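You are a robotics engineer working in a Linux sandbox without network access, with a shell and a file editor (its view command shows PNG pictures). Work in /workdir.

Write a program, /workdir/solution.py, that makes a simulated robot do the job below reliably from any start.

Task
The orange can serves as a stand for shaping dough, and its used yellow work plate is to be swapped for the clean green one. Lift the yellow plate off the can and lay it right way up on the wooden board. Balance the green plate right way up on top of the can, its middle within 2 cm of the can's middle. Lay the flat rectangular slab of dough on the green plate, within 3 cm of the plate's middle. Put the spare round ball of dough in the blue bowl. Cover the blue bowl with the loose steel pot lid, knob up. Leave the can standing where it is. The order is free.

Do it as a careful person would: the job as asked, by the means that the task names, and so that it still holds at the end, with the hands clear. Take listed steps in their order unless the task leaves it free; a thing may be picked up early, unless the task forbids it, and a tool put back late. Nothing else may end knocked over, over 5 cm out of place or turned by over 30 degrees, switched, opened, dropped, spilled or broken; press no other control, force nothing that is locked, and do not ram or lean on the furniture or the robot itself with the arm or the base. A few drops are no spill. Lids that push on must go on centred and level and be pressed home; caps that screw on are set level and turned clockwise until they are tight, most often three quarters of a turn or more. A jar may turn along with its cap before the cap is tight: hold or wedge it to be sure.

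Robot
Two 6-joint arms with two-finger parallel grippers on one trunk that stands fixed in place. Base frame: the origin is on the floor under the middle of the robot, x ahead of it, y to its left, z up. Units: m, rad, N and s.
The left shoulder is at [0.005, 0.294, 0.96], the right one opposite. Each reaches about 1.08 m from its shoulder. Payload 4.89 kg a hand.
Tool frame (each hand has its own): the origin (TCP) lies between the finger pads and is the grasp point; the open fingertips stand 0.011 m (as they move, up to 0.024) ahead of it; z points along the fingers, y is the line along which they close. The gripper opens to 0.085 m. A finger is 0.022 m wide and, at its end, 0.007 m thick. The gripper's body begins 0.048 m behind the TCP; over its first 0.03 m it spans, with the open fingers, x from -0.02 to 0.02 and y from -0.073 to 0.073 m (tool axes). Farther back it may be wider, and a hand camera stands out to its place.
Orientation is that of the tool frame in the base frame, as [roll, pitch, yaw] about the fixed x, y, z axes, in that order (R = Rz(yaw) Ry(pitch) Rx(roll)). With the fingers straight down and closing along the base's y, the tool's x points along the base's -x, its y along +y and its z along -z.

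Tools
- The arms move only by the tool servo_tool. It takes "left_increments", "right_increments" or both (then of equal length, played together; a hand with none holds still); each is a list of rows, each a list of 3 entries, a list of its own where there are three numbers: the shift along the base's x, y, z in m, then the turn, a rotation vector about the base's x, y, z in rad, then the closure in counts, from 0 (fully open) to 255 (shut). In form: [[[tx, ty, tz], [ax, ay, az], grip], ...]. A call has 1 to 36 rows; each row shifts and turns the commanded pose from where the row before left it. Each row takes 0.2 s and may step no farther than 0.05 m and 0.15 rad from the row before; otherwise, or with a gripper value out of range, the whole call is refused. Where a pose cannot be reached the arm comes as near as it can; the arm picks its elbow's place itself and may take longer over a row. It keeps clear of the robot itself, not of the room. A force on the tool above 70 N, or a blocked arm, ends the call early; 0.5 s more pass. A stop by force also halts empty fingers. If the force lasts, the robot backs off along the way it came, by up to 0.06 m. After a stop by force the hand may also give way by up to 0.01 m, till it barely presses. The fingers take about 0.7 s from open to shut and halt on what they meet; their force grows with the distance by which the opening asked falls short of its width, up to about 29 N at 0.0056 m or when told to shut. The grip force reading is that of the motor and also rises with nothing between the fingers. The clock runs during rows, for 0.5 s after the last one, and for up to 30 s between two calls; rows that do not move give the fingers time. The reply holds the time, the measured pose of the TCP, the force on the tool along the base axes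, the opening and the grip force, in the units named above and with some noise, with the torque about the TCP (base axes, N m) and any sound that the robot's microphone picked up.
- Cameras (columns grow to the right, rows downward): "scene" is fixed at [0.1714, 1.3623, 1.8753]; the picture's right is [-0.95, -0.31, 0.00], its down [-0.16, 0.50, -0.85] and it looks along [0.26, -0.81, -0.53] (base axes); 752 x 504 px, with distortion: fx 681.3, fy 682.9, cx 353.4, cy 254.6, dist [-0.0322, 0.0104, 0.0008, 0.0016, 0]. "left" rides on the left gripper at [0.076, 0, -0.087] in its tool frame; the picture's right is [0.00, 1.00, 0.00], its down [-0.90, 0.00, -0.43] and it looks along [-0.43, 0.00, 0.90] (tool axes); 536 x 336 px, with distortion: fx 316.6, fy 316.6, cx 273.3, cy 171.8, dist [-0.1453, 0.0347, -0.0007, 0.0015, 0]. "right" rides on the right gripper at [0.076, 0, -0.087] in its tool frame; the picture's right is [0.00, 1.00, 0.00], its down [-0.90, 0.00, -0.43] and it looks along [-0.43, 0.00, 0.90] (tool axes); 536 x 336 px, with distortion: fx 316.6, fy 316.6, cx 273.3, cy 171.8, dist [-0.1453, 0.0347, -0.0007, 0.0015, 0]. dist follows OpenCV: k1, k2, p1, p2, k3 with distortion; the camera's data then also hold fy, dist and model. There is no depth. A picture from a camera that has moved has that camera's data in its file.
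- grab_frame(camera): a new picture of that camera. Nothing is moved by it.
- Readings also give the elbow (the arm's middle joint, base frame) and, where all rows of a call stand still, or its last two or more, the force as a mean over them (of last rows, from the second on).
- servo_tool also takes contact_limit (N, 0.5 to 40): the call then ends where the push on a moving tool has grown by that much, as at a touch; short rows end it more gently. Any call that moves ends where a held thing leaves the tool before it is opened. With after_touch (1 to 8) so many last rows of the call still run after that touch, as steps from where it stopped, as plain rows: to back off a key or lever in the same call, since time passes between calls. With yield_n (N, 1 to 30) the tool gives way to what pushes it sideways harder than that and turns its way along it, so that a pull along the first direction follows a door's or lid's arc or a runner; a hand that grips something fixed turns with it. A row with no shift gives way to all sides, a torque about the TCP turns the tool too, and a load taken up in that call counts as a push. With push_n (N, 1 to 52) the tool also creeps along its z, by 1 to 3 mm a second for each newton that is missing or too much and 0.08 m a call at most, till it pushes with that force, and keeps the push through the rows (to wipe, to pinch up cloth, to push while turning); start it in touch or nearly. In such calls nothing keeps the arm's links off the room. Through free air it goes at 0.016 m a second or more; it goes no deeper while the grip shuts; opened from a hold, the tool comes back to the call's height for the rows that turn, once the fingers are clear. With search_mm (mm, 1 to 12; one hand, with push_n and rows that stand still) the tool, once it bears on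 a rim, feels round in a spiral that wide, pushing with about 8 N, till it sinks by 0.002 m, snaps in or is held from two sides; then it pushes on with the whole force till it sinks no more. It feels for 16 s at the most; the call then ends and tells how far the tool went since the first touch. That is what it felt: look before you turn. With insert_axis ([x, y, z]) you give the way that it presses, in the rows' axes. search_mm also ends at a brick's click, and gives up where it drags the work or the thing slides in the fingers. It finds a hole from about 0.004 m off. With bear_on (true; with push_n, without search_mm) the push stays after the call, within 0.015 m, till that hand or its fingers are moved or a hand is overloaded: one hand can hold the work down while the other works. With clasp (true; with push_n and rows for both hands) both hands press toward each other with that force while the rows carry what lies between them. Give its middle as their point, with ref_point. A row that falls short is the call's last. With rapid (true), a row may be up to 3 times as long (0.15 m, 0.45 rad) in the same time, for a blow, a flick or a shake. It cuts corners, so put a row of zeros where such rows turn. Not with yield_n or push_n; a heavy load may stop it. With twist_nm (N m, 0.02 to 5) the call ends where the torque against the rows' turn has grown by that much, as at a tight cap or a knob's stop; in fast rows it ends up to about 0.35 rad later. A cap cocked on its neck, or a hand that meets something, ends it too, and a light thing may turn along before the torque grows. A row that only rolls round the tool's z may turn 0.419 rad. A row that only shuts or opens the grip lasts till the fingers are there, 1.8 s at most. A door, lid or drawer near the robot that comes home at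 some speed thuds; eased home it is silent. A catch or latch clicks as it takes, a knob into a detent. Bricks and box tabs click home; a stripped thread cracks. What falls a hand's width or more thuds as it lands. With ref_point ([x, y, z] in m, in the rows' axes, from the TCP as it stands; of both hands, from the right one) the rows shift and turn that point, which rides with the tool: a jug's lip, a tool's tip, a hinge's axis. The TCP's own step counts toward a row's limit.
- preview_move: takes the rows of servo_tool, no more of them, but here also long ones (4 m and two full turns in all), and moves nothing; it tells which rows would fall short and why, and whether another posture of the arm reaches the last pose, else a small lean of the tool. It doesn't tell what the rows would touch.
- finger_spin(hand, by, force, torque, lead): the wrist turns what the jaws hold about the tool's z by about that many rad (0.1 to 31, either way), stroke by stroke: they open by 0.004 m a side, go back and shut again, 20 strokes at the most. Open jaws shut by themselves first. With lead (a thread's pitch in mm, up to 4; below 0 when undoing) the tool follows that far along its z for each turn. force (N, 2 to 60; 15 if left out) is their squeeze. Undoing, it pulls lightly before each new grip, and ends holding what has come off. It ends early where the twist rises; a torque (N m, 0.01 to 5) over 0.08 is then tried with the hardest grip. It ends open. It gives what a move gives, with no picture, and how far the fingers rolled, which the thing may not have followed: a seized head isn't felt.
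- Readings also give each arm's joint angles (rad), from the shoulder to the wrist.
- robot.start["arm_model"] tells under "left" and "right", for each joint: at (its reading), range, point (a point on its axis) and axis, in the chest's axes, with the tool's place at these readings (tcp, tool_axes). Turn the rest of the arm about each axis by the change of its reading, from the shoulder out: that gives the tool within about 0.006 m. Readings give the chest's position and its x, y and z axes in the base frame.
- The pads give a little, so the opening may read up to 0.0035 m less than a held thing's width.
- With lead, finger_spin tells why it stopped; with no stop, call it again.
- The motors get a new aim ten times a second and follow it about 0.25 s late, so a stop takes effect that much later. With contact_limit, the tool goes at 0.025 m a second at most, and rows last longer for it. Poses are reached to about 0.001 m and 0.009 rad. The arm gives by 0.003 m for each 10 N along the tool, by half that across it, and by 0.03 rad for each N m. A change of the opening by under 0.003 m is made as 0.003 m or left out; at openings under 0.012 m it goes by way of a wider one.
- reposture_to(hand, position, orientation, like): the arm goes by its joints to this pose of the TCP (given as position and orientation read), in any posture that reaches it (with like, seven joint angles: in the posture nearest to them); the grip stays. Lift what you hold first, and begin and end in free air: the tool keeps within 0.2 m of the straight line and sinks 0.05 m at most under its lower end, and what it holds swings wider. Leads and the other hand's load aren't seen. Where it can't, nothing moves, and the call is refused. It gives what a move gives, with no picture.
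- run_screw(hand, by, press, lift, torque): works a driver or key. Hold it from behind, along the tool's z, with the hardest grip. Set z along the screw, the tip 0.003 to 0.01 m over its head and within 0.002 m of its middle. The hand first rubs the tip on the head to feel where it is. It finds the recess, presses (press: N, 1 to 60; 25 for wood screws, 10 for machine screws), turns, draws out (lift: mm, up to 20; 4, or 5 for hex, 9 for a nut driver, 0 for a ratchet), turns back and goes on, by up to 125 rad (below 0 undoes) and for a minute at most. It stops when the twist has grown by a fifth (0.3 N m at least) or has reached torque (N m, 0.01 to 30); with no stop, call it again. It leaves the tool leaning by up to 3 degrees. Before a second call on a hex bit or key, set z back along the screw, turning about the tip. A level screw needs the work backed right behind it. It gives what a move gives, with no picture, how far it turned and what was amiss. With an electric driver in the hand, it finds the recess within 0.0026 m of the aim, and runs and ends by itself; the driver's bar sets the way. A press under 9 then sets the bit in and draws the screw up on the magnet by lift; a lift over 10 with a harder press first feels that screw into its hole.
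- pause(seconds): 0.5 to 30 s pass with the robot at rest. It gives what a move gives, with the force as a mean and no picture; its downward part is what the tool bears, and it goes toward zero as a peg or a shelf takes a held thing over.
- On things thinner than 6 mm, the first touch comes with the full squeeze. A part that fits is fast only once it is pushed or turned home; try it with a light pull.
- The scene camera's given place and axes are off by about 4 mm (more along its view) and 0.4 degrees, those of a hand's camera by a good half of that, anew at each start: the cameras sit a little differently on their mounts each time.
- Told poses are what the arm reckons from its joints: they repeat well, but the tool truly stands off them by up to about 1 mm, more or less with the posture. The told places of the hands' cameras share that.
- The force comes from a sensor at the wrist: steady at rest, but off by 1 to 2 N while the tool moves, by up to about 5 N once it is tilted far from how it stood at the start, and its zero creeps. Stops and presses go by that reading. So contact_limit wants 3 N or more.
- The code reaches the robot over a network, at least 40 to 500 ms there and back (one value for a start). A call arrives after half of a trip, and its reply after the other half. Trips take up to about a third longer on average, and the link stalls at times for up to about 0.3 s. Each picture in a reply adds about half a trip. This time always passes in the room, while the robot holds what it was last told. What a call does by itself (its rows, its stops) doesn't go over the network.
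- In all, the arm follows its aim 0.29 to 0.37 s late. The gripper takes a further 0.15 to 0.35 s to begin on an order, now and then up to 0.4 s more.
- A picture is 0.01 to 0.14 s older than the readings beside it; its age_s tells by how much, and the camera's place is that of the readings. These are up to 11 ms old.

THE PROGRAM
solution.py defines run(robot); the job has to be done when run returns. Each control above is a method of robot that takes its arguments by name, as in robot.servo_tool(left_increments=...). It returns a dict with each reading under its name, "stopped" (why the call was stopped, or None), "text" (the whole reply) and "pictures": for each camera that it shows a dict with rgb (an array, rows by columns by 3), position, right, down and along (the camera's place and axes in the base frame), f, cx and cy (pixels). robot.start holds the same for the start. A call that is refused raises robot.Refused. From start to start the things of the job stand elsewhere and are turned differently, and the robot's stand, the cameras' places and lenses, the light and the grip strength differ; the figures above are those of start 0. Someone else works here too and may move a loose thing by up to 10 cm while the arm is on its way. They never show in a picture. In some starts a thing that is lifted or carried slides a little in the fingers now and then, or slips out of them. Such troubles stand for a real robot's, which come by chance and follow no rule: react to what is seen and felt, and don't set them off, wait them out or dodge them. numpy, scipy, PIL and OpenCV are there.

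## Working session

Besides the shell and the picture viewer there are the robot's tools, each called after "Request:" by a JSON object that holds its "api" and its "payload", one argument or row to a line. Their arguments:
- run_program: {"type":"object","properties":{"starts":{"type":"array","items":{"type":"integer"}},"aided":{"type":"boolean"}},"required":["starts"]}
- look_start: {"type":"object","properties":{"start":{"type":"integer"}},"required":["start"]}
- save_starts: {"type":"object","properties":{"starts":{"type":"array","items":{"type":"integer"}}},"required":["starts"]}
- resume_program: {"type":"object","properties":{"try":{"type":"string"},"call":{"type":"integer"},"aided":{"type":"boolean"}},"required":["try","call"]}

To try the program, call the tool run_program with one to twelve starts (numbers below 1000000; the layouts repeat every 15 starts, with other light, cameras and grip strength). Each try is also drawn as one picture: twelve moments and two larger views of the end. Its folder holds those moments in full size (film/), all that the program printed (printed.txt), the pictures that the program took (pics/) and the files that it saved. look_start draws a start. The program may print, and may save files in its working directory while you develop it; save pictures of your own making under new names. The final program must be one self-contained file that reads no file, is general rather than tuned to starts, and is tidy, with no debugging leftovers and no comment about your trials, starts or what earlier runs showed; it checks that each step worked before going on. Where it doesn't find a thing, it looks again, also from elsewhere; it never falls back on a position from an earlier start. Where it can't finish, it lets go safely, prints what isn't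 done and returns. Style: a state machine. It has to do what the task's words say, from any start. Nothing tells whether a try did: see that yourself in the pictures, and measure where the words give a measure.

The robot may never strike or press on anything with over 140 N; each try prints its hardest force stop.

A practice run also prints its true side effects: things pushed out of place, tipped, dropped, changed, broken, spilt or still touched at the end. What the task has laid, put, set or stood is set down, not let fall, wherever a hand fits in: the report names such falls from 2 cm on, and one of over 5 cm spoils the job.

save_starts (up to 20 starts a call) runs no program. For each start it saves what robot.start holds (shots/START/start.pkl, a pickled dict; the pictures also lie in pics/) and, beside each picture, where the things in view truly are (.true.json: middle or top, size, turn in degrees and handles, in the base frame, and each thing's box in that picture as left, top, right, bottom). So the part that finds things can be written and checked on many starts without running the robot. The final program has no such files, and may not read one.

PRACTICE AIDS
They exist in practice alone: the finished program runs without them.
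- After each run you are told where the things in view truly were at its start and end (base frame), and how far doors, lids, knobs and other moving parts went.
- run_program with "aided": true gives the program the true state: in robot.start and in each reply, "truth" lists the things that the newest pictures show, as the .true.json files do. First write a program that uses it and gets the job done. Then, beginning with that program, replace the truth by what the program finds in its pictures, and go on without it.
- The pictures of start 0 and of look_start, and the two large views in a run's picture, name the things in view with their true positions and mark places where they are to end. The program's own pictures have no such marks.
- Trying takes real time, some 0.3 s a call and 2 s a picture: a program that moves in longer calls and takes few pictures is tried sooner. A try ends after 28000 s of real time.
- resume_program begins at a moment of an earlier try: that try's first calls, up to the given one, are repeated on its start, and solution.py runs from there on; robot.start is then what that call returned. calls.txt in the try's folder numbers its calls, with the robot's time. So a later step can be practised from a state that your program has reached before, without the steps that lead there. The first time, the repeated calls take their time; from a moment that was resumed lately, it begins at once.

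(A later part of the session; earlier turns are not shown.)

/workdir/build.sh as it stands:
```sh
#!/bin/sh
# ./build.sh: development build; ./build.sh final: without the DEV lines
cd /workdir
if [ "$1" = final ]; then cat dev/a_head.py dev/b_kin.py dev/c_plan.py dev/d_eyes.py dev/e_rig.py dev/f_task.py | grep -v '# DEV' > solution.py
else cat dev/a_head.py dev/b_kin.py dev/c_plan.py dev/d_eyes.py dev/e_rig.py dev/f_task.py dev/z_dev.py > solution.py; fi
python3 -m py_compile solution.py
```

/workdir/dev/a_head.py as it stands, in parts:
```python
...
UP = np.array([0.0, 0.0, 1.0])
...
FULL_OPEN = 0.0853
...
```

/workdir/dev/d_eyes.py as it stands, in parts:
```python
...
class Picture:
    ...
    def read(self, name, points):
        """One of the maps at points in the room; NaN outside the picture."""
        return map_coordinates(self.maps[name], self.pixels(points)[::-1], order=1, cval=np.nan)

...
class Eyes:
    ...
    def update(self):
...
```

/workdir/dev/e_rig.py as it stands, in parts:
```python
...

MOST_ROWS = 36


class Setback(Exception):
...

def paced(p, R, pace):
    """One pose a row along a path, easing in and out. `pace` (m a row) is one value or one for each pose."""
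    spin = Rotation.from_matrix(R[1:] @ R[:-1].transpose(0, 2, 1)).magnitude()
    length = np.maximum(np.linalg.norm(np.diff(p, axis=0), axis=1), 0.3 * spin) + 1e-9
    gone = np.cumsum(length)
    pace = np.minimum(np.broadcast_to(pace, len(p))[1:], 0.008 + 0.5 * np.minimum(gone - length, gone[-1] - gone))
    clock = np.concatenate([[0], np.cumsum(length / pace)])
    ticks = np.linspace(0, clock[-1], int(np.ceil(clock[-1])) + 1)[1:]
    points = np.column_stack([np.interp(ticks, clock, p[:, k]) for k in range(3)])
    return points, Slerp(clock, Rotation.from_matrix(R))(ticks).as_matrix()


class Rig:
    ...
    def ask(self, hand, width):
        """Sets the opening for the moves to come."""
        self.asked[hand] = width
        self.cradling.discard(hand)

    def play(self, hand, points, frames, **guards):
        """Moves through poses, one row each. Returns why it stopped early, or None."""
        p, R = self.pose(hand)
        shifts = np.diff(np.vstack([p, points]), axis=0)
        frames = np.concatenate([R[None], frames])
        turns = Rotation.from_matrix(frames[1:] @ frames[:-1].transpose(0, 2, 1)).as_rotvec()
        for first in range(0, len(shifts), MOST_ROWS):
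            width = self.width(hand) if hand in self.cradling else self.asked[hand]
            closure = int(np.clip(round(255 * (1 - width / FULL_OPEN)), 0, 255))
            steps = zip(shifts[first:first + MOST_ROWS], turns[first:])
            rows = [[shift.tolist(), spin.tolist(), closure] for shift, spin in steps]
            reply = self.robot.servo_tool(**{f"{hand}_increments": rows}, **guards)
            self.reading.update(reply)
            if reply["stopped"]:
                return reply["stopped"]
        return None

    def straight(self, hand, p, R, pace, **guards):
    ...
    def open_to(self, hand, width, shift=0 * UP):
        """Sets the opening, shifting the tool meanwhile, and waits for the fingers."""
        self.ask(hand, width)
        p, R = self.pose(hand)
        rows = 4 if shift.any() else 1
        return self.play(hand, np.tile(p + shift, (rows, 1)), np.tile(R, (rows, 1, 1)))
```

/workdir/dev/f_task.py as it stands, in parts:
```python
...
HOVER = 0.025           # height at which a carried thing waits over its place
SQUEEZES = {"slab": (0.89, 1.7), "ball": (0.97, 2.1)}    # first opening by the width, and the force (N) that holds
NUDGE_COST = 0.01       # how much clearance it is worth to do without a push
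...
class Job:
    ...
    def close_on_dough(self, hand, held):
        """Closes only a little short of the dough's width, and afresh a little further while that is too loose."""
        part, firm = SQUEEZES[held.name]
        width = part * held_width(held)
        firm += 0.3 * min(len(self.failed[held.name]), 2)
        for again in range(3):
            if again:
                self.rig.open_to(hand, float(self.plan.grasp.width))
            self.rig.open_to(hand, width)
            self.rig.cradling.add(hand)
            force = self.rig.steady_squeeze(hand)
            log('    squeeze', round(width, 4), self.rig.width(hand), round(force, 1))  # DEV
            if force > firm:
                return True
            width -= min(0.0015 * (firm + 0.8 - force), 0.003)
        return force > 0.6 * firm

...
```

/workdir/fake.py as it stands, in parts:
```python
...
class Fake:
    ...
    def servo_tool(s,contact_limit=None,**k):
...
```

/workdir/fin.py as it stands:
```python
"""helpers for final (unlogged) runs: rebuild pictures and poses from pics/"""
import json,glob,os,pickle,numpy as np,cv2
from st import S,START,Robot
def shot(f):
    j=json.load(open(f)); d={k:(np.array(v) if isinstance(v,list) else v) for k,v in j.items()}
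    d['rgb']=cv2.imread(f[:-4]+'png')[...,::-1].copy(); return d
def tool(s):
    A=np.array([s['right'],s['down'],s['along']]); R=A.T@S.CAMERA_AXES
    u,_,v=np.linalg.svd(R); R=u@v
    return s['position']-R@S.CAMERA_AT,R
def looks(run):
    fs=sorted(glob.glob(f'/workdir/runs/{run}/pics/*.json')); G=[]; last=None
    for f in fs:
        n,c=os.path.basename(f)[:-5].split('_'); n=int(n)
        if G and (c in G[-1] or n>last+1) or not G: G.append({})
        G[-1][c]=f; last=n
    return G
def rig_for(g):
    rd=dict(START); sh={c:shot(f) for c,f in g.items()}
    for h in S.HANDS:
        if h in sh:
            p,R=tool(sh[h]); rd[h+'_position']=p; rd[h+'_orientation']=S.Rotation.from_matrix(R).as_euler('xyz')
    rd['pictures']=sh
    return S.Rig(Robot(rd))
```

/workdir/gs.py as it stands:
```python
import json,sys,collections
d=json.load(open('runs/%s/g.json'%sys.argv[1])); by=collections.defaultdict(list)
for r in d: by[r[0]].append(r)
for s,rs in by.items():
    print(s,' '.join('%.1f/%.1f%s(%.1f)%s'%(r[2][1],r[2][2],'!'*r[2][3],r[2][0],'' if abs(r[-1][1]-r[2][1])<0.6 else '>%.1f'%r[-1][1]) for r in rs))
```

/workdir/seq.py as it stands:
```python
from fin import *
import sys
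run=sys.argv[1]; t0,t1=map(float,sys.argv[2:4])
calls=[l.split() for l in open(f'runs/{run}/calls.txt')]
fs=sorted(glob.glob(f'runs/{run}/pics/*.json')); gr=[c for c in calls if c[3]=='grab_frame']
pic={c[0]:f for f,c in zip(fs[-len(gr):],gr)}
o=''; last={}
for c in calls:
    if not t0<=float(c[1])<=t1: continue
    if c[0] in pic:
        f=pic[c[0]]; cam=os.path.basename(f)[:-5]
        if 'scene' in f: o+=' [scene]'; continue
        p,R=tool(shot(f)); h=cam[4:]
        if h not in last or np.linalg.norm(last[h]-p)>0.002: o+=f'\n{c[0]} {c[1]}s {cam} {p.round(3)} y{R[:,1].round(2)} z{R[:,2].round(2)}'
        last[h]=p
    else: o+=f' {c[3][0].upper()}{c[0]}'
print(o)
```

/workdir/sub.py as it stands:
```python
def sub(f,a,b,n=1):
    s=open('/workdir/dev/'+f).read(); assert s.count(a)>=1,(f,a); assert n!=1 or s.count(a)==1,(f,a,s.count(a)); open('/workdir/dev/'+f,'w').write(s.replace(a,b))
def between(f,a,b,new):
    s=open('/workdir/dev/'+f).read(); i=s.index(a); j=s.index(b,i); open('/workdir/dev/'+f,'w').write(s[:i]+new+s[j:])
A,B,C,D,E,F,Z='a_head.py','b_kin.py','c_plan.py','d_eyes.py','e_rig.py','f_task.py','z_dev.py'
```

```bash
cd /workdir && python3 gs.py 050_start414
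```

```text
n6 b0 51.7/1.6(2.1) 51.7/3.0(2.1) 51.7/2.7(2.0) 51.7/2.8(2.0) 51.7/3.7(2.1) 51.7/4.0(2.1) 51.9/4.6(2.0) 52.4/3.9(2.1) 51.9/4.7(2.0) 51.9/5.2(2.0) 52.4/5.7(2.6) 52.4/5.4(2.1) 52.4/4.5(2.0) 52.4/5.7(2.6) 52.4/5.4(2.0) 51.9/5.5(2.1)
n3 b1 51.2/1.4(2.0) 51.7/2.9(2.0) 51.7/3.0(2.1) 51.7/3.0(2.0) 46.3/14.6(2.9)>48.9 51.9/4.7(2.1) 51.9/4.6(2.0) 52.4/4.2(2.1) 51.9/4.7(2.0) 51.9/5.0(2.1) 52.4/5.5(2.1) 51.9/5.0(2.1) 52.4/4.8(2.1) 52.4/5.3(2.1) 51.9/5.3(2.0) 52.8/5.1(2.1)
n3 b2 51.2/3.0(2.1) 51.7/3.6(2.1) 51.7/3.5(2.0) 51.7/3.3(2.0) 52.4/4.0(2.0) 51.9/2.6(3.1) 48.0/17.8(2.8)>51.2 52.4/4.4(2.1) 51.9/4.8(2.0) 52.8/4.9(2.1) 52.8/5.0(2.0) 52.4/4.7(2.1) 52.4/5.0(2.1) 52.4/5.2(2.1) 52.4/5.4(2.0) 52.8/5.0(2.6)
n3 b3 51.9/2.0(2.0) 51.2/2.9(2.1) 51.9/2.7(2.1) 52.8/3.9(2.8) 61.6/0.0(2.7)>53.2 52.4/4.3(2.1) 52.4/3.6(2.0) 52.4/4.1(2.1) 50.8/1.1(3.3) 52.8/5.6(2.1) 53.6/5.1(2.0) 46.3/12.4(2.9)>50.8 52.4/4.6(2.1) 52.4/2.1(2.7) 53.2/17.3(2.9)>51.9 61.2/0.3(2.6)>53.2
n4 b2 51.7/2.5(2.1) 51.9/2.3(2.0) 51.9/3.3(2.1) 51.7/3.5(2.1) 52.4/4.1(2.2) 51.9/3.7(2.1) 52.4/3.2(2.1) 52.4/4.7(2.0) 52.4/5.3(2.0) 52.4/4.7(2.1) 52.4/5.1(2.0) 52.8/5.4(2.1) 52.4/5.4(2.0) 52.8/5.2(2.1) 52.4/5.2(2.1) 51.9/4.6(2.0)
n4 b3 51.7/2.8(2.1) 51.9/2.0(2.1) 51.9/3.3(2.1) 51.7/4.0(2.0) 46.1/10.7(3.0)>50.0 51.9/3.7(2.1) 52.4/3.4(2.1) 54.7/1.7(2.7)>50.4 52.4/1.9(2.7) 52.8/4.8(2.1) 52.4/3.1(2.7) 52.4/5.1(2.1) 52.8/4.7(2.1) 52.8/4.7(2.0) 52.8/3.1(2.7) 52.8/1.5!(3.3)
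```

```bash
cd /workdir && cat > solution.py <<'EOF'
import numpy as np, json
def run(robot):
    cnt=lambda w:int(round(255*(1-w/85.3)))
    out=[]; now=[0]
    r=robot.pause(seconds=0.5); h=min(('left','right'),key=lambda h:r[h+'_position'][2])
    def note(r):
        dt=r['time']-now[0]; now[0]=r['time']
        return [round(dt,1),round(1000*r[h+'_grip_width'],1),r[h+'_finger_force'],int(bool(r['stopped']))]
    def rows(rs,**k): return note(robot.servo_tool(**{h+'_increments':[[[0,0,dz],[0,0,0],c] for dz,c in rs]},**k))
    pause=lambda: note(robot.pause(seconds=0.5))
    pause(); pause()
    for k in range(15):
        for w in (43.5,42.5,41.5,40.5):
            rows([(0,cnt(66))])
            out.append([w,w,rows([(0,cnt(w))]),pause(),pause()])
    rows([(0,cnt(66))])
    json.dump(out,open('g.json','w'))
EOF
```

```text
(no output)
```

Request:
{"api": "resume_program", "payload": {
  "try": "037_start416",
  "call": 50
}}

```text
start 416: the program ran to its end; ended at 396 s after 244 calls; force stops 0; side effects: none; picture: runs/051_start416/film.png
truly, at the start (base frame, m): fruit plate middle [0.68, 0.03, 1.026], turned -90.0 degrees; wooden board middle [0.579, 0.252, 0.908], turned 86.0 degrees; bread plate middle [0.65, -0.2, 0.964], turned -90.0 degrees; peach can middle [0.68, 0.03, 0.957], turned -90.0 degrees; dough slab middle [0.758, -0.073, 0.909], turned -97.0 degrees; dough ball middle [0.857, -0.077, 0.917], turned -91.0 degrees; soup bowl middle [0.65, -0.2, 0.931], turned -90.0 degrees; pot lid middle [0.845, 0.09, 0.922], turned -90.0 degrees; silicone pot grip middle [0.45, -0.492, 1.051], turned -90.0 degrees; strainer middle [0.7, -0.373, 1.291], turned -90.0 degrees; silicone pot grip middle [0.45, -0.575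, 1.051], turned -90.0 degrees
truly, at the end (base frame, m): fruit plate middle [0.577, 0.262, 0.927], turned -103.0 degrees; wooden board middle [0.579, 0.252, 0.908], turned 86.0 degrees; bread plate middle [0.65, -0.2, 0.964], turned -90.0 degrees; peach can middle [0.68, 0.03, 0.957], turned -90.0 degrees; dough slab middle [0.758, -0.08, 0.909], turned -97.0 degrees; dough ball middle [0.857, -0.077, 0.917], turned -91.0 degrees; soup bowl middle [0.65, -0.2, 0.931], turned -90.0 degrees; pot lid middle [0.845, 0.09, 0.922], turned -90.0 degrees; utensil unit top drawer middle [0.744, -0.165, 0.719], slid to 0.0 (shut 0.0, open 0.43); spoon crock middle [0.995, -0.15, 0.975], turned -90.0 degrees; wooden spoon middle [0.947, -0.148, 1.05], turned -162.0 degrees; salt jar middle [1.01, 0.015, 0.975], turned -90.0 degrees; wooden spatula middle [0.994, -0.086, 1.073], turned -154.0 degrees; salt jar lid middle [1.01, 0.015, 1.066], turned -90.0 degrees; wooden spoon middle [1.045, -0.145, 1.054], turned -153.0 degrees; spatula middle [0.933, 0.236, 1.039], turned -126.0 degrees
truly, parts that move: utensil unit top drawer slides from 0 (shut) to 430 (open) mm: 0 at the start, 0 to 0 on the way, 0 at the end
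```

```bash
cd /workdir && python3 gs.py 051_start416
```

```text
43.5 44.5/2.0(1.4) 44.7/2.2(1.5) 44.7/2.0(1.3) 44.5/2.3(1.4) 44.5/2.5(1.3) 44.5/2.4(1.6) 44.5/2.0(1.6) 44.5/2.5(1.5) 44.5/2.4(1.6) 44.5/2.1(1.6) 44.5/3.0(1.5) 44.5/2.2(1.3) 44.5/2.6(1.3) 44.5/2.2(1.6) 44.5/2.3(1.4)
42.5 43.7/2.5(1.6) 43.9/3.4(1.7) 43.7/3.1(1.3) 43.7/2.9(1.6) 43.7/2.7(1.5) 43.7/2.6(1.5) 43.7/3.0(1.6) 43.7/3.1(1.5) 43.7/2.5(1.6) 43.7/2.9(1.6) 43.7/2.7(1.5) 43.7/3.0(1.5) 43.7/2.3(1.3) 43.7/3.2(1.4) 43.7/3.4(1.6)
41.5 43.2/3.5(1.3) 43.2/3.2(1.6) 43.2/3.1(1.5) 42.9/3.0(1.6) 42.9/3.4(1.7) 42.9/3.5(1.6) 42.9/3.2(1.3) 42.9/3.2(1.4) 42.9/3.2(1.5) 42.9/3.0(1.6) 42.9/3.5(1.6) 42.9/3.5(1.6) 42.9/3.3(1.5) 42.9/3.1(1.5) 42.9/3.4(1.4)
40.5 42.1/4.2(1.5) 42.1/4.8(1.4) 42.4/3.9(1.4) 42.4/4.0(1.5) 42.4/3.5(1.4) 42.4/4.3(1.4) 42.4/4.0(1.3) 42.4/3.7(1.6) 42.4/3.5(1.5) 42.4/3.7(1.3) 42.4/3.3(1.6) 42.4/3.4(1.6) 42.4/4.2(1.3) 42.4/3.8(1.3) 42.4/4.0(1.4)
```

```bash
cd /workdir && sed -i 's/for w in (43.5,42.5,41.5,40.5)/for w in (47.5,46.5,45.5,44.5)/; s/cnt(66)/cnt(71)/g; s/range(15)/range(12)/' solution.py
```

```text
(no output)
```

Request:
{"api": "resume_program", "payload": {
  "try": "037_start415",
  "call": 120
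}}

```text
start 415: the program ran to its end; ended at 445 s after 196 calls; force stops 0; side effects: dough ball broken; picture: runs/052_start415/film.png
truly, at the start (base frame, m): fruit plate middle [0.63, -0.02, 1.026], turned -90.0 degrees; wooden board middle [0.576, 0.246, 0.908], turned 177.0 degrees; bread plate middle [0.6, -0.25, 0.964], turned -90.0 degrees; peach can middle [0.63, -0.02, 0.957], turned -90.0 degrees; dough slab middle [0.735, -0.216, 0.909], turned -158.0 degrees; dough ball middle [0.807, -0.127, 0.917], turned -91.0 degrees; soup bowl middle [0.6, -0.25, 0.931], turned -90.0 degrees; pot lid middle [0.795, 0.04, 0.922], turned -90.0 degrees; strainer middle [0.65, -0.423, 1.291], turned -90.0 degrees; silicone pot grip middle [0.4, -0.543, 1.051], turned -90.0 degrees; silicone pot grip middle [0.4, -0.626, 1.051], turned -90.0 degrees; microwave door middle [0.378, -0.686, 1.391], turned to 0.0 degrees (shut 0.0, open 100.0)
truly, at the end (base frame, m): fruit plate middle [0.577, 0.255, 0.927], turned -60.0 degrees; wooden board middle [0.576, 0.246, 0.908], turned 177.0 degrees; bread plate middle [0.631, -0.02, 1.026], turned -81.0 degrees; peach can middle [0.63, -0.02, 0.957], turned -90.0 degrees; dough slab middle [0.631, -0.021, 1.033], turned -82.0 degrees; dough ball middle [0.812, -0.139, 0.917], turned -93.0 degrees; soup bowl middle [0.6, -0.25, 0.931], turned -90.0 degrees; pot lid middle [0.795, 0.04, 0.922], turned -90.0 degrees; spoon crock middle [0.945, -0.2, 0.975], turned -90.0 degrees; salt jar middle [0.96, -0.035, 0.975], turned -90.0 degrees; wooden spoon middle [0.897, -0.198, 1.05], turned -162.0 degrees; salt jar lid middle [0.96, -0.035, 1.066], turned -90.0 degrees; wooden spatula middle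 [0.944, -0.136, 1.073], turned -154.0 degrees; utensil unit top drawer middle [0.694, -0.215, 0.719], slid to 0.0 (shut 0.0, open 0.43); wooden spoon middle [0.995, -0.195, 1.054], turned -153.0 degrees; wooden spoon middle [0.951, -0.273, 1.089], turned -147.0 degrees
truly, parts that move: microwave door turns from 0 (shut) to 100 (open) degrees: 0 at the start, 0 to 0 on the way, 0 at the end; utensil unit top drawer slides from 0 (shut) to 430 (open) mm: 0 at the start, 0 to 0 on the way, 0 at the end; front right gas knob turns from 0 (shut) to 180 (open) degrees: 0 at the start, 0 to 0 on the way, 0 at the end; kettle whistle turns from 0 (shut) to 70 (open) degrees: -0 at the start, -0 to -0 on the way, -0 at the end; oven door turns from 0 (shut) to 88 (open) degrees: -0 at the start, -0 to -0 on the way, -0 at the end
```

```bash
cd /workdir && python3 gs.py 052_start415;  sed -i 's/for w in (47.5,46.5,45.5,44.5)/for w in (42.5,41.5,40.5,39.5)/; s/cnt(71)/cnt(66)/g' solution.py
```

```text
47.5 48.8/2.8(1.5) 46.7/5.8(1.3) 56.8/0.1!(2.5)>47.6 46.7/1.7(1.3) 46.7/1.3(1.3) 47.6/0.2!(1.9) 46.0/1.3(1.8) 48.0/0.7(1.3) 48.0/0.6(1.5) 46.0/0.7(1.5) 48.0/0.2(1.5) 46.0/1.2(1.5)
46.5 47.6/3.8(1.3) 47.6/3.6(1.5) 47.2/2.1(1.3) 46.0/2.2(1.5) 46.0/2.5(1.3) 47.2/1.2(1.5) 46.0/2.1(1.4) 46.0/2.1(1.5) 45.6/1.3(1.9) 45.6/1.2(1.7) 46.4/0.9(1.5) 46.0/1.8(1.3)
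45.5 46.7/4.4(1.6) 46.7/5.2(1.3) 46.4/0.6!(2.2) 42.3/23.5(1.3)>46.0 44.4/1.7(1.7) 44.4/3.0(1.5) 46.0/1.4(1.6) 44.8/2.6(1.3) 44.8/1.9(1.5) 46.0/1.2(1.5) 46.0/1.3(1.3) 44.8/2.6(1.5)
44.5 46.4/5.6(1.6) 46.4/5.5(1.5) 45.2/2.5(1.6) 43.6/2.7(1.5) 45.2/2.0(1.5) 45.2/0.8!(2.3) 44.0/2.4(1.7) 45.2/2.0(1.3) 45.2/2.2(1.3) 44.0/1.6(2.2) 45.2/1.4(1.5) 44.8/1.6(1.5)
```

Request:
{"api": "resume_program", "payload": {
  "try": "037_start420",
  "call": 79
}}

```text
start 420: the program ran to its end; ended at 412 s after 196 calls; force stops 0; side effects: dough slab broken; picture: runs/053_start420/film.png
truly, at the start (base frame, m): fruit plate middle [0.63, 0.03, 1.026], turned -90.0 degrees; wooden board middle [0.561, 0.227, 0.908], turned -95.0 degrees; bread plate middle [0.6, -0.2, 0.964], turned -90.0 degrees; peach can middle [0.63, 0.03, 0.957], turned -90.0 degrees; dough slab middle [0.753, -0.23, 0.909], turned 95.0 degrees; dough ball middle [0.807, -0.077, 0.917], turned -91.0 degrees; soup bowl middle [0.6, -0.2, 0.931], turned -90.0 degrees; pot lid middle [0.795, 0.09, 0.922], turned -90.0 degrees; strainer middle [0.65, -0.373, 1.291], turned -90.0 degrees; silicone pot grip middle [0.4, -0.493, 1.051], turned -90.0 degrees; tea strainer middle [0.82, -0.385, 1.279], turned -90.0 degrees
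truly, at the end (base frame, m): fruit plate middle [0.56, 0.226, 0.927], turned -65.0 degrees; wooden board middle [0.561, 0.227, 0.908], turned -95.0 degrees; bread plate middle [0.63, 0.029, 1.026], turned -82.0 degrees; peach can middle [0.63, 0.03, 0.957], turned -90.0 degrees; dough slab middle [0.753, -0.236, 0.909], turned 95.0 degrees; dough ball middle [0.807, -0.077, 0.917], turned -91.0 degrees; soup bowl middle [0.6, -0.2, 0.931], turned -90.0 degrees; pot lid middle [0.795, 0.09, 0.922], turned -90.0 degrees; spoon crock middle [0.945, -0.15, 0.975], turned -90.0 degrees; wooden spoon middle [0.897, -0.148, 1.05], turned -162.0 degrees; utensil unit top drawer middle [0.694, -0.165, 0.719], slid to 0.0 (shut 0.0, open 0.43); wooden spatula middle [0.944, -0.086, 1.073], turned -154.0 degrees; wooden spoon middle [0.951, -0.223, 1.089], turned -147.0 degrees; salt jar middle [0.96, 0.015, 0.975], turned -90.0 degrees; wooden spoon middle [0.995, -0.145, 1.054], turned -153.0 degrees; salt jar lid middle [0.96, 0.015, 1.066], turned -90.0 degrees
truly, parts that move: kettle whistle turns from 0 (shut) to 70 (open) degrees: -0 at the start, -0 to -0 on the way, -0 at the end; front right gas knob turns from 0 (shut) to 180 (open) degrees: 0 at the start, 0 to 0 on the way, 0 at the end; utensil unit top drawer slides from 0 (shut) to 430 (open) mm: 0 at the start, 0 to 0 on the way, 0 at the end; oven door turns from 0 (shut) to 88 (open) degrees: -0 at the start, -0 to -0 on the way, -0 at the end
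```

```bash
cd /workdir && python3 gs.py 053_start420
```

```text
42.5 42.3/3.3(1.5) 43.1/1.5!(2.1) 42.3/1.5(1.4) 42.8/0.7(1.4) 42.3/0.1(1.3) 42.3/0.1(1.4) 42.8/0.0(1.4) 42.8/0.0(1.6) 42.3/0.1(1.3) 42.3/0.1(1.5) 42.8/0.1(1.3) 42.3/0.1(1.5)
41.5 42.3/3.4(1.5) 40.9/1.9(1.5) 41.7/1.3(1.4) 40.3/1.0(1.6) 41.7/1.1(1.5) 42.0/0.8(1.5) 42.0/0.6(1.3) 42.0/0.8(1.3) 41.7/0.8(1.6) 41.7/0.7(1.4) 42.0/1.0(1.3) 41.7/0.4(1.5)
40.5 41.7/4.9(1.5) 40.3/1.8(1.7) 38.9/3.7(1.5) 40.9/0.4(1.3) 39.2/2.1(1.5) 39.2/1.1(1.5) 39.2/1.3(1.7) 39.2/1.4(1.3) 39.2/1.9(1.3) 39.5/1.5(1.7) 39.2/1.5(1.3) 38.9/2.1(1.8)
39.5 40.9/5.0(1.5) 40.0/1.8(1.5) 40.0/2.7!(1.8) 39.5/0.8!(2.0) 39.5/1.3(1.6) 39.5/1.0(1.5) 39.5/1.0(1.6) 39.2/1.4(1.3) 38.4/1.6(1.5) 39.5/1.2(1.5) 39.5/0.4(1.6) 39.5/1.0!(2.4)
```

```bash
cd /workdir && cat > solution.py <<'EOF'
import numpy as np, json
def run(robot):
    cnt=lambda w:int(round(255*(1-w/85.3)))
    out=[]; now=[0]
    r=robot.pause(seconds=0.5); h=min(('left','right'),key=lambda h:r[h+'_position'][2])
    def note(r):
        dt=r['time']-now[0]; now[0]=r['time']
        return [round(dt,1),round(1000*r[h+'_grip_width'],1),r[h+'_finger_force'],int(bool(r['stopped']))]
    def rows(rs,**k): return note(robot.servo_tool(**{h+'_increments':[[[0,0,dz],[0,0,0],c] for dz,c in rs]},**k))
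    pause=lambda: note(robot.pause(seconds=0.5))
    pause(); pause()
    d=0.0011
    wig=lambda cs:[(d*(-1)**i,x) for i,x in enumerate(cs)]
    for k in range(12):
        for w,n,b in ((44.5,3,2),(44.2,3,2),(43.8,3,2),(44.5,3,3),(43.5,3,3)):
            c=cnt(w); rows([(0,cnt(66))])
            out.append(['%.1f n%d b%d'%(w,n,b),w,rows(wig([c]*n+[c-b]*(6-n))),pause()])
    rows([(0,cnt(66))])
    json.dump(out,open('g.json','w'))
EOF
```

```text
(no output)
```

Request:
{"api": "resume_program", "payload": {
  "try": "037_start420",
  "call": 79
}}

```text
start 420: the program ran to its end; ended at 432 s after 184 calls; force stops 0; side effects: none; picture: runs/054_start420/film.png
truly, at the start (base frame, m): fruit plate middle [0.63, 0.03, 1.026], turned -90.0 degrees; wooden board middle [0.561, 0.227, 0.908], turned -95.0 degrees; bread plate middle [0.6, -0.2, 0.964], turned -90.0 degrees; peach can middle [0.63, 0.03, 0.957], turned -90.0 degrees; dough slab middle [0.753, -0.23, 0.909], turned 95.0 degrees; dough ball middle [0.807, -0.077, 0.917], turned -91.0 degrees; soup bowl middle [0.6, -0.2, 0.931], turned -90.0 degrees; pot lid middle [0.795, 0.09, 0.922], turned -90.0 degrees; strainer middle [0.65, -0.373, 1.291], turned -90.0 degrees; silicone pot grip middle [0.4, -0.493, 1.051], turned -90.0 degrees; tea strainer middle [0.82, -0.385, 1.279], turned -90.0 degrees
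truly, at the end (base frame, m): fruit plate middle [0.56, 0.226, 0.927], turned -65.0 degrees; wooden board middle [0.561, 0.227, 0.908], turned -95.0 degrees; bread plate middle [0.63, 0.029, 1.026], turned -82.0 degrees; peach can middle [0.63, 0.03, 0.957], turned -90.0 degrees; dough slab middle [0.755, -0.251, 0.909], turned 95.0 degrees; dough ball middle [0.807, -0.077, 0.917], turned -91.0 degrees; soup bowl middle [0.6, -0.2, 0.931], turned -90.0 degrees; pot lid middle [0.795, 0.09, 0.922], turned -90.0 degrees; spoon crock middle [0.945, -0.15, 0.975], turned -90.0 degrees; wooden spoon middle [0.897, -0.148, 1.05], turned -162.0 degrees; utensil unit top drawer middle [0.694, -0.165, 0.719], slid to 0.0 (shut 0.0, open 0.43); wooden spatula middle [0.944, -0.086, 1.073], turned -154.0 degrees; wooden spoon middle [0.951, -0.223, 1.089], turned -147.0 degrees; salt jar middle [0.96, 0.015, 0.975], turned -90.0 degrees; wooden spoon middle [0.995, -0.145, 1.054], turned -153.0 degrees; salt jar lid middle [0.96, 0.015, 1.066], turned -90.0 degrees
truly, parts that move: utensil unit top drawer slides from 0 (shut) to 430 (open) mm: 0 at the start, 0 to 0 on the way, 0 at the end
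```

```bash
cd /workdir && python3 gs.py 054_start420
```

```text
44.5 n3 b2 43.1/3.2(1.9) 45.1/2.2(1.9) 44.8/2.2(2.0) 43.7/2.7(1.9) 45.1/1.7(2.0) 45.1/2.4(2.0) 44.8/2.1(1.9) 44.8/1.1(1.9) 44.5/1.5(1.9) 44.8/0.9(1.9) 43.1/1.9(1.9) 45.1/1.1(1.9)
44.2 n3 b2 44.8/1.8(2.0) 44.5/2.2(1.9) 44.5/2.2(1.9) 45.1/2.4(1.9) 44.8/2.2(1.9) 44.8/1.8(2.0) 45.1/1.2(2.0) 44.5/1.3(1.9) 44.8/1.4(1.9) 44.0/1.1(1.9) 44.5/1.0(1.9) 45.9/0.3(2.5)>49.6
43.8 n3 b2 44.5/2.1(2.0) 44.5/1.9(2.0) 44.0/2.5(1.9) 42.3/3.4(1.9) 44.5/2.7(1.9) 44.5/1.5(2.0) 44.8/1.8(1.9) 44.5/1.0(1.9) 42.3/2.3(1.9) 44.5/0.9(2.0) 44.5/0.6(1.9) 44.5/0.7(2.0)
44.5 n3 b3 44.8/1.5(1.9) 44.8/1.7(2.0) 45.6/1.6(1.9) 44.8/2.4(1.9) 45.1/2.1(1.9) 44.8/1.6(1.9) 45.6/0.2(2.5) 44.8/1.6(2.0) 45.6/0.5(1.9) 44.8/1.1(2.0) 44.8/1.2(1.9) 45.1/0.9(2.0)
43.5 n3 b3 44.5/2.0(1.9) 44.5/2.1(1.9) 44.0/2.7(1.9) 44.5/1.6(2.0) 44.0/3.0(1.9) 42.3/3.8(2.0) 43.7/1.7(1.9) 44.5/1.5(1.9) 41.7/3.3(1.9) 44.8/0.9(2.5) 44.0/1.6(1.9) 44.0/1.8(2.0)
```

```bash
cd /workdir && grep -h -B0 "squeeze" runs/03[45]_*/log.txt | awk '{printf "%.1f>%.1f/%s ", $2*1000,$3*1000,$4} END{print ""}'; grep -n "def held_width" -A14 dev/c_plan.py; python3 - <<'EOF'
s=open('solution.py').read()
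s=s.replace("((44.5,3,2),(44.2,3,2),(43.8,3,2),(44.5,3,3),(43.5,3,3))","((49.5,3,2),(49.5,3,3),(49.5,0,2),(48.8,3,3),(48.8,0,3),(48.8,0,2))").replace('cnt(66)','cnt(71)')
s=s.replace("rows(wig([c]*n+[c-b]*(6-n)))","rows(wig([c]*n+[c-b]*(6-n)) if n else [(0,c)]+wig([c-b]*4))")
open('solution.py','w').write(s)
EOF
```

```text
44.5>44.8/1.5 42.9>42.4/3.0 0.0>0.0/ 50.4>50.8/1.2 48.0>48.9/2.4 0.0>0.0/ 71.2>69.6/3.2 0.0>0.0/ 50.4>50.7/2.0 49.0>49.6/3.0 0.0>0.0/ 44.5>45.1/2.1 0.0>0.0/ 44.5>45.1/2.0 0.0>0.0/ 50.4>51.2/1.0 47.5>48.0/1.4 45.3>46.1/2.2 0.0>0.0/ 44.5>44.8/1.8 0.0>0.0/ 50.4>50.8/1.8 48.9>49.6/3.5 0.0>0.0/ 44.5>44.9/2.8 0.0>0.0/ 50.4>51.1/2.0 49.2>49.7/2.8 0.0>0.0/ 44.5>45.6/2.8 0.0>0.0/ 44.5>45.2/2.2 0.0>0.0/ 50.4>51.7/2.4 0.0>0.0/ 44.5>45.1/2.8 0.0>0.0/ 50.4>49.9/1.6 48.5>49.2/0.9 45.5>46.1/2.4 0.0>0.0/ 71.2>71.8/2.0 0.0>0.0/ 50.4>51.3/2.3 0.0>0.0/ 44.5>45.2/3.3 0.0>0.0/ 50.4>50.8/1.8 48.7>49.5/2.3 0.0>0.0/ 44.5>45.5/2.6 0.0>0.0/ 50.4>51.7/2.2 0.0>0.0/ 50.4>51.3/1.7 48.2>49.3/2.8 0.0>0.0/ 44.5>44.1/2.6 0.0>0.0/ 50.4>51.1/2.2 0.0>0.0/ 44.5>45.2/2.3 0.0>0.0/ 50.4>51.3/1.6 48.6>50.2/2.4 0.0>0.0/ 44.5>45.2/2.6 0.0>0.0/ 50.4>51.6/2.6 0.0>0.0/ 44.5>44.8/2.4 0.0>0.0/ 50.4>50.4/2.1 49.2>50.0/2.4 0.0>0.0/ 71.2>70.4/3.8 0.0>0.0/ 50.4>51.1/1.6 48.6>57.6/2.0 47.1>47.2/3.6 0.0>0.0/ 44.5>45.1/2.6 0.0>0.0/ 50.4>51.1/2.0 49.0>50.0/2.7 0.0>0.0/ 44.5>45.4/2.7 0.0>0.0/ 50.4>50.8/1.4 48.1>49.0/3.1 
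149:def held_width(held):
150-    if held.name == "slab":
151-        return float(SLAB[np.argmax(np.abs(held.R[1]))])
152-    return {"ball": 2 * BALL_R - 0.004, "lid": 2 * KNOB_R}.get(held.name, 0.005)
153-
154-
155-def release_width(held):
156-    return min(held_width(held) + {"slab": 0.014, "lid": 0.014, "ball": 0.011}.get(held.name, 0.008), FULL_OPEN)
157-
158-
159-def placements(held, spots):
160-    """Tool poses that set the held thing on one of the spots, given as rows (x, y, z, cost)."""
161-    spots = np.asarray(spots, float)
162-    around = np.radians(np.arange(0, 360, 7.5))
163-    if held.name == "ball":
```

Request:
{"api": "resume_program", "payload": {
  "try": "037_start415",
  "call": 120
}}

```text
start 415: the program ran to its end; ended at 532 s after 220 calls; force stops 0; side effects: none; picture: runs/055_start415/film.png
truly, at the start (base frame, m): fruit plate middle [0.63, -0.02, 1.026], turned -90.0 degrees; wooden board middle [0.576, 0.246, 0.908], turned 177.0 degrees; bread plate middle [0.6, -0.25, 0.964], turned -90.0 degrees; peach can middle [0.63, -0.02, 0.957], turned -90.0 degrees; dough slab middle [0.735, -0.216, 0.909], turned -158.0 degrees; dough ball middle [0.807, -0.127, 0.917], turned -91.0 degrees; soup bowl middle [0.6, -0.25, 0.931], turned -90.0 degrees; pot lid middle [0.795, 0.04, 0.922], turned -90.0 degrees; strainer middle [0.65, -0.423, 1.291], turned -90.0 degrees; silicone pot grip middle [0.4, -0.543, 1.051], turned -90.0 degrees; silicone pot grip middle [0.4, -0.626, 1.051], turned -90.0 degrees; microwave door middle [0.378, -0.686, 1.391], turned to 0.0 degrees (shut 0.0, open 100.0)
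truly, at the end (base frame, m): fruit plate middle [0.577, 0.255, 0.927], turned -60.0 degrees; wooden board middle [0.576, 0.246, 0.908], turned 177.0 degrees; bread plate middle [0.631, -0.02, 1.026], turned -81.0 degrees; peach can middle [0.63, -0.02, 0.957], turned -90.0 degrees; dough slab middle [0.631, -0.021, 1.033], turned -82.0 degrees; dough ball middle [0.815, -0.143, 0.917], turned -85.0 degrees; soup bowl middle [0.6, -0.25, 0.931], turned -90.0 degrees; pot lid middle [0.795, 0.04, 0.922], turned -90.0 degrees; spoon crock middle [0.945, -0.2, 0.975], turned -90.0 degrees; salt jar middle [0.96, -0.035, 0.975], turned -90.0 degrees; wooden spoon middle [0.897, -0.198, 1.05], turned -162.0 degrees; salt jar lid middle [0.96, -0.035, 1.066], turned -90.0 degrees; wooden spatula middle [0.944, -0.136, 1.073], turned -154.0 degrees; utensil unit top drawer middle [0.694, -0.215, 0.719], slid to 0.0 (shut 0.0, open 0.43); wooden spoon middle [0.995, -0.195, 1.054], turned -153.0 degrees; wooden spoon middle [0.951, -0.273, 1.089], turned -147.0 degrees
truly, parts that move: microwave door turns from 0 (shut) to 100 (open) degrees: 0 at the start, 0 to 0 on the way, 0 at the end; utensil unit top drawer slides from 0 (shut) to 430 (open) mm: 0 at the start, 0 to 0 on the way, 0 at the end
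```

```bash
cd /workdir && python3 gs.py 055_start415
```

```text
49.5 n3 b2 50.0/2.5(1.9) 50.0/2.0(1.9) 50.0/2.3(1.9) 50.4/2.0(2.0) 50.4/0.8(1.9) 50.8/1.5(1.9) 49.6/1.1(1.9) 48.8/2.0(2.0) 50.0/1.6(2.0) 50.0/1.1(1.9) 49.6/2.0(1.9) 50.4/1.1(2.1)
49.5 n3 b3 50.4/1.8(1.9) 50.8/2.5(1.9) 50.4/2.5(1.9) 50.4/2.3(1.9) 49.6/2.1(1.9) 50.0/1.7(1.9) 50.8/0.7(1.9) 50.0/0.9(1.9) 50.4/1.5(1.9) 49.6/1.3(2.0) 50.0/1.3(2.0) 49.6/1.0(1.9)
49.5 n0 b2 50.4/1.8(2.3) 50.4/1.4(2.3) 50.4/2.5(2.1) 50.0/1.9(2.3) 50.0/1.4(2.4) 48.8/2.1(2.6) 49.2/1.8(2.5) 48.4/2.1(2.3) 50.0/1.9(2.1) 50.0/1.3(2.1) 50.4/1.0(2.1) 50.0/0.8(2.1)
48.8 n3 b3 49.6/2.9(1.9) 50.0/2.8(1.9) 50.0/2.5(1.9) 49.6/3.0(1.9) 49.2/2.1(1.9) 49.2/2.1(1.9) 49.2/2.2(2.0) 49.6/1.4(1.9) 49.2/1.8(1.9) 49.2/1.7(1.9) 49.6/1.2(1.9) 50.4/1.4(1.9)
48.8 n0 b3 49.6/2.3(2.3) 50.0/2.8(2.3) 49.6/1.7(2.3) 46.0/20.4(3.2)>50.0 50.8/1.5(2.5) 48.4/2.4(2.3) 50.4/1.0(2.9) 49.2/1.9(2.1) 50.4/1.4(2.3) 50.8/1.0(2.9) 49.2/1.5(2.1) 48.0/3.1(2.3)
48.8 n0 b2 47.6/3.8(2.4) 49.6/2.3(2.2) 47.2/4.2(2.4) 49.2/1.9(2.1) 49.6/1.8(2.1) 47.6/3.1(2.5) 59.6/0.4(3.3)>50.0 49.6/1.5(2.3) 49.2/1.9(2.3) 49.2/1.6(2.4) 47.2/2.8(2.3) 49.2/1.0(2.3)
```

```bash
cd /workdir && cat > ed56.py <<'EOF'
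from sub import *
sub(E,'''MOST_ROWS = 36
''','''MOST_ROWS = 36
FINGER_GIVE = 0.001    # how far the fingers stay short of the asked opening in a light grip
''')
sub(E,'''def paced(p, R, pace):''','''def closure(width):
    return int(np.clip(round(255 * (1 - width / FULL_OPEN)), 0, 255))


def paced(p, R, pace):''')
sub(E,'''            closure = int(np.clip(round(255 * (1 - width / FULL_OPEN)), 0, 255))
            steps = zip(shifts[first:first + MOST_ROWS], turns[first:])
            rows = [[shift.tolist(), spin.tolist(), closure] for shift, spin in steps]
            reply = self.robot.servo_tool(**{f"{hand}_increments": rows}, **guards)
            self.reading.update(reply)
            if reply["stopped"]:
                return reply["stopped"]
        return None
''','''            steps = zip(shifts[first:first + MOST_ROWS], turns[first:])
            stopped = self.servo(hand, [(shift, spin, width) for shift, spin in steps], **guards)
            if stopped:
                return stopped
        return None
''')
sub(E,'''    def play(self, hand, points, frames, **guards):''','''    def servo(self, hand, steps, **guards):
        """One call, with a shift, a turn and an opening for each row."""
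        rows = [[shift.tolist(), spin.tolist(), closure(width)] for shift, spin, width in steps]
        self.reading.update(self.robot.servo_tool(**{f"{hand}_increments": rows}, **guards))
        return self.reading["stopped"]

    def play(self, hand, points, frames, **guards):''')
sub(E,'''        return self.play(hand, np.tile(p + shift, (rows, 1)), np.tile(R, (rows, 1, 1)))
''','''        return self.play(hand, np.tile(p + shift, (rows, 1)), np.tile(R, (rows, 1, 1)))

    def cradle(self, hand, width):
        """Closes on something soft and keeps the opening that results.

        Just as the fingers arrive, the order is eased by their give, which the gripper would otherwise make up
        for with a jolt. The rows rock the hand slightly, since only moving rows keep their time.
        """
        self.ask(hand, width)
        self.cradling.add(hand)
        self.servo(hand, [((-1) ** row * 0.0011 * UP, 0 * UP, width + FINGER_GIVE * (row >= 3)) for row in range(6)])
''')
sub(F,'''            self.rig.open_to(hand, width)
            self.rig.cradling.add(hand)
''','''            self.rig.cradle(hand, width)
''')
sub(F,'''{"slab": (0.89, 1.7), "ball": (0.97, 2.1)}''','''{"slab": (0.88, 1.5), "ball": (0.94, 1.8)}''')
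sub(F,'''            width -= min(0.0015 * (firm + 0.8 - force), 0.003)''','''            width -= min(0.0015 * (firm + 1.0 - force), 0.003)''')
EOF
python3 ed56.py && ./build.sh && cat runs/037_start421/printed.txt | cut -c1-200; python3 seq.py 037_start421 190 300 | cut -c1-150
```

```text
Setback in reach: stopped in row 30 (right hand): the arm was blocked (forearm on something outside); the commanded pose is now the measured one
 S88
89 191.0s 110_left [0.349 0.336 1.287] y[ 0.73  0.68 -0.  ] z[ 0.46 -0.49 -0.74]
90 191.5s 111_right [ 0.528 -0.272  0.994] y[0.33 0.2  0.92] z[ 0.8   0.47 -0.39] S91 S92
94 197.7s 116_right [ 0.568 -0.247  0.977] y[0.33 0.19 0.92] z[ 0.8   0.47 -0.38] S95 S96
98 203.0s 120_right [ 0.568 -0.246  0.995] y[0.33 0.19 0.92] z[ 0.8   0.46 -0.39] S99
101 206.2s 123_right [ 0.568 -0.246  1.013] y[0.33 0.19 0.92] z[ 0.8   0.46 -0.38] S102
104 209.9s 127_right [ 0.545 -0.161  1.084] y[0.29 0.14 0.95] z[ 0.78  0.54 -0.32] S105
107 213.7s 130_right [ 0.532 -0.08   1.139] y[0.27 0.1  0.96] z[ 0.76  0.59 -0.27] S108
110 217.5s 133_right [ 0.602 -0.028  1.061] y[0.27 0.08 0.96] z[ 0.79  0.55 -0.27] S111 S112
114 223.7s 138_right [ 0.602 -0.026  1.029] y[0.21 0.05 0.98] z[ 0.81  0.55 -0.2 ] S115 S116
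118 229.1s 142_right [ 0.562 -0.054  1.039] y[0.21 0.05 0.98] z[ 0.81  0.55 -0.2 ] S119 S120
121 243.4s 146_left [0.621 0.039 1.199] y[-0.17 -0.98  0.09] z[ 0.26 -0.13 -0.96]
122 243.9s 147_right [ 0.342 -0.201  1.276] y[-0.43  0.9  -0.  ] z[ 0.54  0.26 -0.8 ] S123 S124
125 258.8s 151_left [ 0.53  -0.002  1.055] y[-0.39 -0.05 -0.92] z[ 0.91  0.11 -0.39] S127 S128
129 264.4s 155_left [0.577 0.003 1.037] y[-0.38 -0.05 -0.92] z[ 0.92  0.11 -0.39] S131 S132
133 269.1s 160_left [0.578 0.003 1.055] y[-0.39 -0.05 -0.92] z[ 0.91  0.11 -0.39] S135
136 272.2s 163_left [0.591 0.014 1.061] y[-0.34 -0.14 -0.93] z[ 0.92  0.17 -0.36] S138 S139
140 277.2s 167_left [0.591 0.015 1.036] y[-0.34 -0.15 -0.93] z[ 0.91  0.18 -0.37] S142 S143
144 282.7s 172_left [0.545 0.005 1.055] y[-0.34 -0.15 -0.93] z[ 0.91  0.18 -0.37] S146
147 294.4s 175_left [ 0.771 -0.043  1.063] y[-0.67 -0.71 -0.24] z[ 0.51 -0.2  -0.83] S149
```

```bash
cd /workdir && sed -n 1,175p dev/b_kin.py
```

```text
# ---------------------------------------------------------------- arms and clearance

def fingertip(width):
    """How far the fingertips stand ahead of the TCP at an opening."""
    return np.sqrt(0.0575 ** 2 - (width / 2 - 0.0055) ** 2) - 0.0331


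def hand_spheres(width):
    """Spheres (x, y, z, r) that cover the fingers and then the rest of the hand."""
    half, tip = width / 2, fingertip(width)
    swing = np.arccos((half - 0.0055) / 0.0575) - np.radians(50)
    knuckle = np.array([0.0306 + 0.0317 * np.cos(swing - 0.12), -0.083 + 0.0317 * np.sin(swing - 0.12)])
    joint = np.array([half + 0.0257, tip - 0.0505])
    pads = [(x, s * (half + 0.0035), tip - back, 0.0035) for s in (1, -1)
            for x in (-0.008, 0.0, 0.008) for back in (0.003, 0.012, 0.022)]
    links = [(half + 0.009, tip - 0.035, 0.007), (half + 0.014, tip - 0.045, 0.009),
             (*joint, 0.008), (*(joint + knuckle) / 2, 0.008), (*knuckle, 0.010)]
    body = [(x, s * y, z, r) for s in (1, -1) for x in (-0.011, 0.011) for y, z, r in links]
    body += [(0, y, -0.068, 0.021) for y in (-0.022, 0, 0.022)]
    body += [(0, 0, z, 0.042) for z in (-0.11, -0.14, -0.17, -0.205, -0.242, -0.27)]
    body += [(-0.043, y, z, 0.019) for y in (-0.012, 0.012) for z in (-0.09, -0.11)]
    body += [(0.083, y, -0.102, 0.022) for y in (-0.012, 0.012)] + [(0.055, 0, -0.115, 0.012)]
    return np.array(pads), np.array(body)


UPPER_ARM = 5    # spheres on the upper arm


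class Arm:
    """Closed-form kinematics of one arm in its elbow-up posture, for batches of poses."""

    def __init__(self, hand, model, chest):
        point, axis = np.array(model["point"]), np.array(model["axis"])
        self.hand = hand
        self.side = 1 if hand == "left" else -1
        self.base = point[0] + chest
        self.limits = np.delete(np.array(model["range"]), 2, axis=0)
        across = unit(axis[1])

        def in_plane(v):
            return float(np.linalg.norm(v - (v @ across) * across))

        self.upper = in_plane(point[3] - point[1])
        self.fore = in_plane(point[4] - point[3])
        self.offset = abs((point[5] - point[0]) @ across)
        self.wrist = float((point[6] - point[5]) @ unit(axis[5]) * self.side)
        self.tool = float((model["tcp"] - point[5]) @ np.array(model["tool_axes"][2]))

    def joints(self, p, R):
        """Joint angles for TCP poses, and how much reach (m) each has to spare."""
        x, z = R[..., 0], R[..., 2]
        d = p - self.tool * z - self.base
        span = np.maximum(np.hypot(d[..., 0], d[..., 1]), self.offset + 1e-6)
        azimuth = np.arctan2(d[..., 1], d[..., 0]) + self.side * np.arcsin(self.offset / span)
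        out, across = heading(azimuth), heading(azimuth + np.pi / 2)
        pitch = np.arctan2(-z[..., 2], dot(z, out))
        link = np.sin(pitch)[..., None] * out + np.cos(pitch)[..., None] * UP
        d = d - self.wrist * link
        ahead, high = dot(d, out), d[..., 2]
        reach = np.hypot(ahead, high)
        elbow = np.arccos(np.clip((reach ** 2 - self.upper ** 2 - self.fore ** 2)
                                  / (2 * self.upper * self.fore), -1, 1))
        shoulder = np.arctan2(ahead, high) - np.arctan2(self.fore * np.sin(elbow),
                                                        self.upper + self.fore * np.cos(elbow))
        q = np.stack([-self.side * azimuth, shoulder, elbow, shoulder + elbow - pitch + np.pi / 2,
                      np.arccos(np.clip(-self.side * dot(z, across), -1, 1)),
                      np.arctan2(self.side * dot(z, np.cross(link, x)), -dot(link, x))], -1)
        return q, self.upper + self.fore - reach

    def chain(self, q):
        """Elbow and wrist in the arm's plane, the wrist's link, and the plane's inward normal."""
        azimuth = -self.side * q[..., 0]
        out = heading(azimuth)

        def leaning(angle):
            return np.sin(angle)[..., None] * out + np.cos(angle)[..., None] * UP

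        elbow = self.base + self.upper * leaning(q[..., 1])
        wrist = elbow + self.fore * leaning(q[..., 1] + q[..., 2])
        link = leaning(q[..., 1] + q[..., 2] - q[..., 3] + np.pi / 2)
        return elbow, wrist, link, -self.side * heading(azimuth + np.pi / 2)

    def pose(self, q):
        _, wrist, link, inward = self.chain(q)
        bend, roll = q[..., 4:5], q[..., 5:6]
        z = np.sin(bend) * self.side * np.cross(link, inward) + np.cos(bend) * inward
        x = -np.cos(roll) * link + self.side * np.sin(roll) * np.cross(z, link)
        p = wrist + self.offset * inward + self.wrist * link + self.tool * z
        return p, np.stack([x, np.cross(z, x), z], -1)

    def hull(self, p, R, width, fingers=False):
        """Spheres (x, y, z, r) that cover the whole arm and hand at one pose, with or without the pads."""
        centres, radii = self.spheres(self.joints(p, R)[0])
        pads, hand = hand_spheres(width)
        if fingers:
            hand = np.vstack([hand, pads + [0, 0, 0, 0.002]])
        return np.vstack([np.column_stack([centres, radii]), np.column_stack([p + hand[:, :3] @ R.T, hand[:, 3]])])

    def spheres(self, q):
        """Centres and radii of spheres on the upper arm, elbow, forearm and wrist."""
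        elbow, wrist, link, inward = self.chain(q)
        bend = wrist + self.offset * inward
        parts = [(self.base + t * (elbow - self.base) + 0.138 * inward, 0.062) for t in np.linspace(0, 1, UPPER_ARM)]
        parts += [(elbow + t * inward, 0.06) for t in (0.02, 0.08)]
        parts += [(elbow + t * (wrist - elbow) + 0.007 * inward, 0.042) for t in np.linspace(0.12, 1, 10)]
        parts += [(wrist + t * inward, 0.043) for t in (-0.015, 0.05, 0.09)]
        parts += [(bend + t * link, 0.043) for t in (-0.02, 0.015, 0.055)]
        return np.stack([c for c, _ in parts], -2), np.array([r for _, r in parts])

    def ease(self, q, spare):
        """Above zero where a posture is clear of stretch, joint limits and a straight wrist."""
        to_limit = np.minimum(q - self.limits[:, 0], self.limits[:, 1] - q).min(-1) - 0.07
        return np.minimum.reduce([3 * (spare - 0.005), 0.3 * to_limit, 0.2 * (np.sin(q[..., 4]) - 0.35)])


def box_distance(points, low, high):
    sides = [np.maximum(a - points[..., k], points[..., k] - b) for k, (a, b) in enumerate(zip(low, high))]
    return np.sqrt(sum(np.maximum(side, 0) ** 2 for side in sides)) + np.minimum(reduce(np.maximum, sides), 0)


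def line_distance(points, corners):
    """Distance from points to a polyline."""
    squared = np.inf
    for a, b in zip(corners, corners[1:]):
        offset, span = points - np.asarray(a), np.subtract(b, a)
        offset -= np.clip(offset @ span / (span @ span), 0, 1)[..., None] * span
        squared = np.minimum(squared, dot(offset, offset))
    return np.sqrt(squared)


def sphere_distance(points, centres, radii):
    squared = (dot(points, points)[..., None] - 2 * points @ np.swapaxes(centres, -1, -2)
               + dot(centres, centres)[..., None, :])
    return (np.sqrt(np.maximum(squared, 0)) - radii).min(-1)


PROFILES = {  # polylines (radius, height) of turned shapes, and half their wall
    "plate": ([(0, 0.003), (PLATE_FOOT_R, 0.003), (PLATE_R - 0.002, PLATE_H - 0.002)], 0.0025),
    "bowl": ([(0, 0.003), (BOWL_FOOT_R, 0.003), (0.05, 0.014), (0.059, 0.031),
              (BOWL_R - 0.002, BOWL_H - 0.003)], 0.003),
    "lid": ([(LID_R - 0.002, 0.002), (0, 0.021), (0, 0.04), (KNOB_R - 0.004, 0.04)], 0.004),
}


def thing_distance(thing, points):
    local = (points - thing.p) @ thing.R
    if thing.name in ("board", "slab"):
        size = BOARD if thing.name == "board" else SLAB
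        return box_distance(local, size * [-0.5, -0.5, 0], size * [0.5, 0.5, 1])
    section = np.stack([np.hypot(local[..., 0], local[..., 1]), local[..., 2]], -1)
    if thing.name == "can":
        return box_distance(section, (-CAN_R, 0), (CAN_R, CAN_H))
    if thing.name == "ball":
        core = BALL_R - BALL_H / 2
        return box_distance(section, (-core, BALL_H / 2), (core, BALL_H / 2)) - BALL_H / 2
    line, wall = PROFILES["plate" if thing.name in PLATES else thing.name]
    return line_distance(section, line) - wall


def thing_spheres(name):
    """Spheres that cover a carried thing, in its own frame."""
    def ring(radius, height, r, n):
        return [(*(radius * heading(a)[:2]), height, r) for a in np.arange(n) * 2 * np.pi / n]

    if name in PLATES:
        return np.array(ring(PLATE_R - 0.004, PLATE_H - 0.004, 0.004, 28) + ring(0.064, 0.012, 0.004, 16)
                        + ring(PLATE_FOOT_R - 0.004, 0.004, 0.004, 10))
    if name == "lid":
        return np.array(ring(LID_R - 0.004, 0.004, 0.004, 28) + ring(0.05, 0.012, 0.004, 12))
    if name == "slab":
        return np.array([(x, y, 0.009, 0.009) for x in np.linspace(-0.032, 0.032, 5) for y in (-0.017, 0.017)])
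    return np.array(ring(BALL_R - BALL_H / 2, BALL_H / 2, BALL_H / 2, 4))
```

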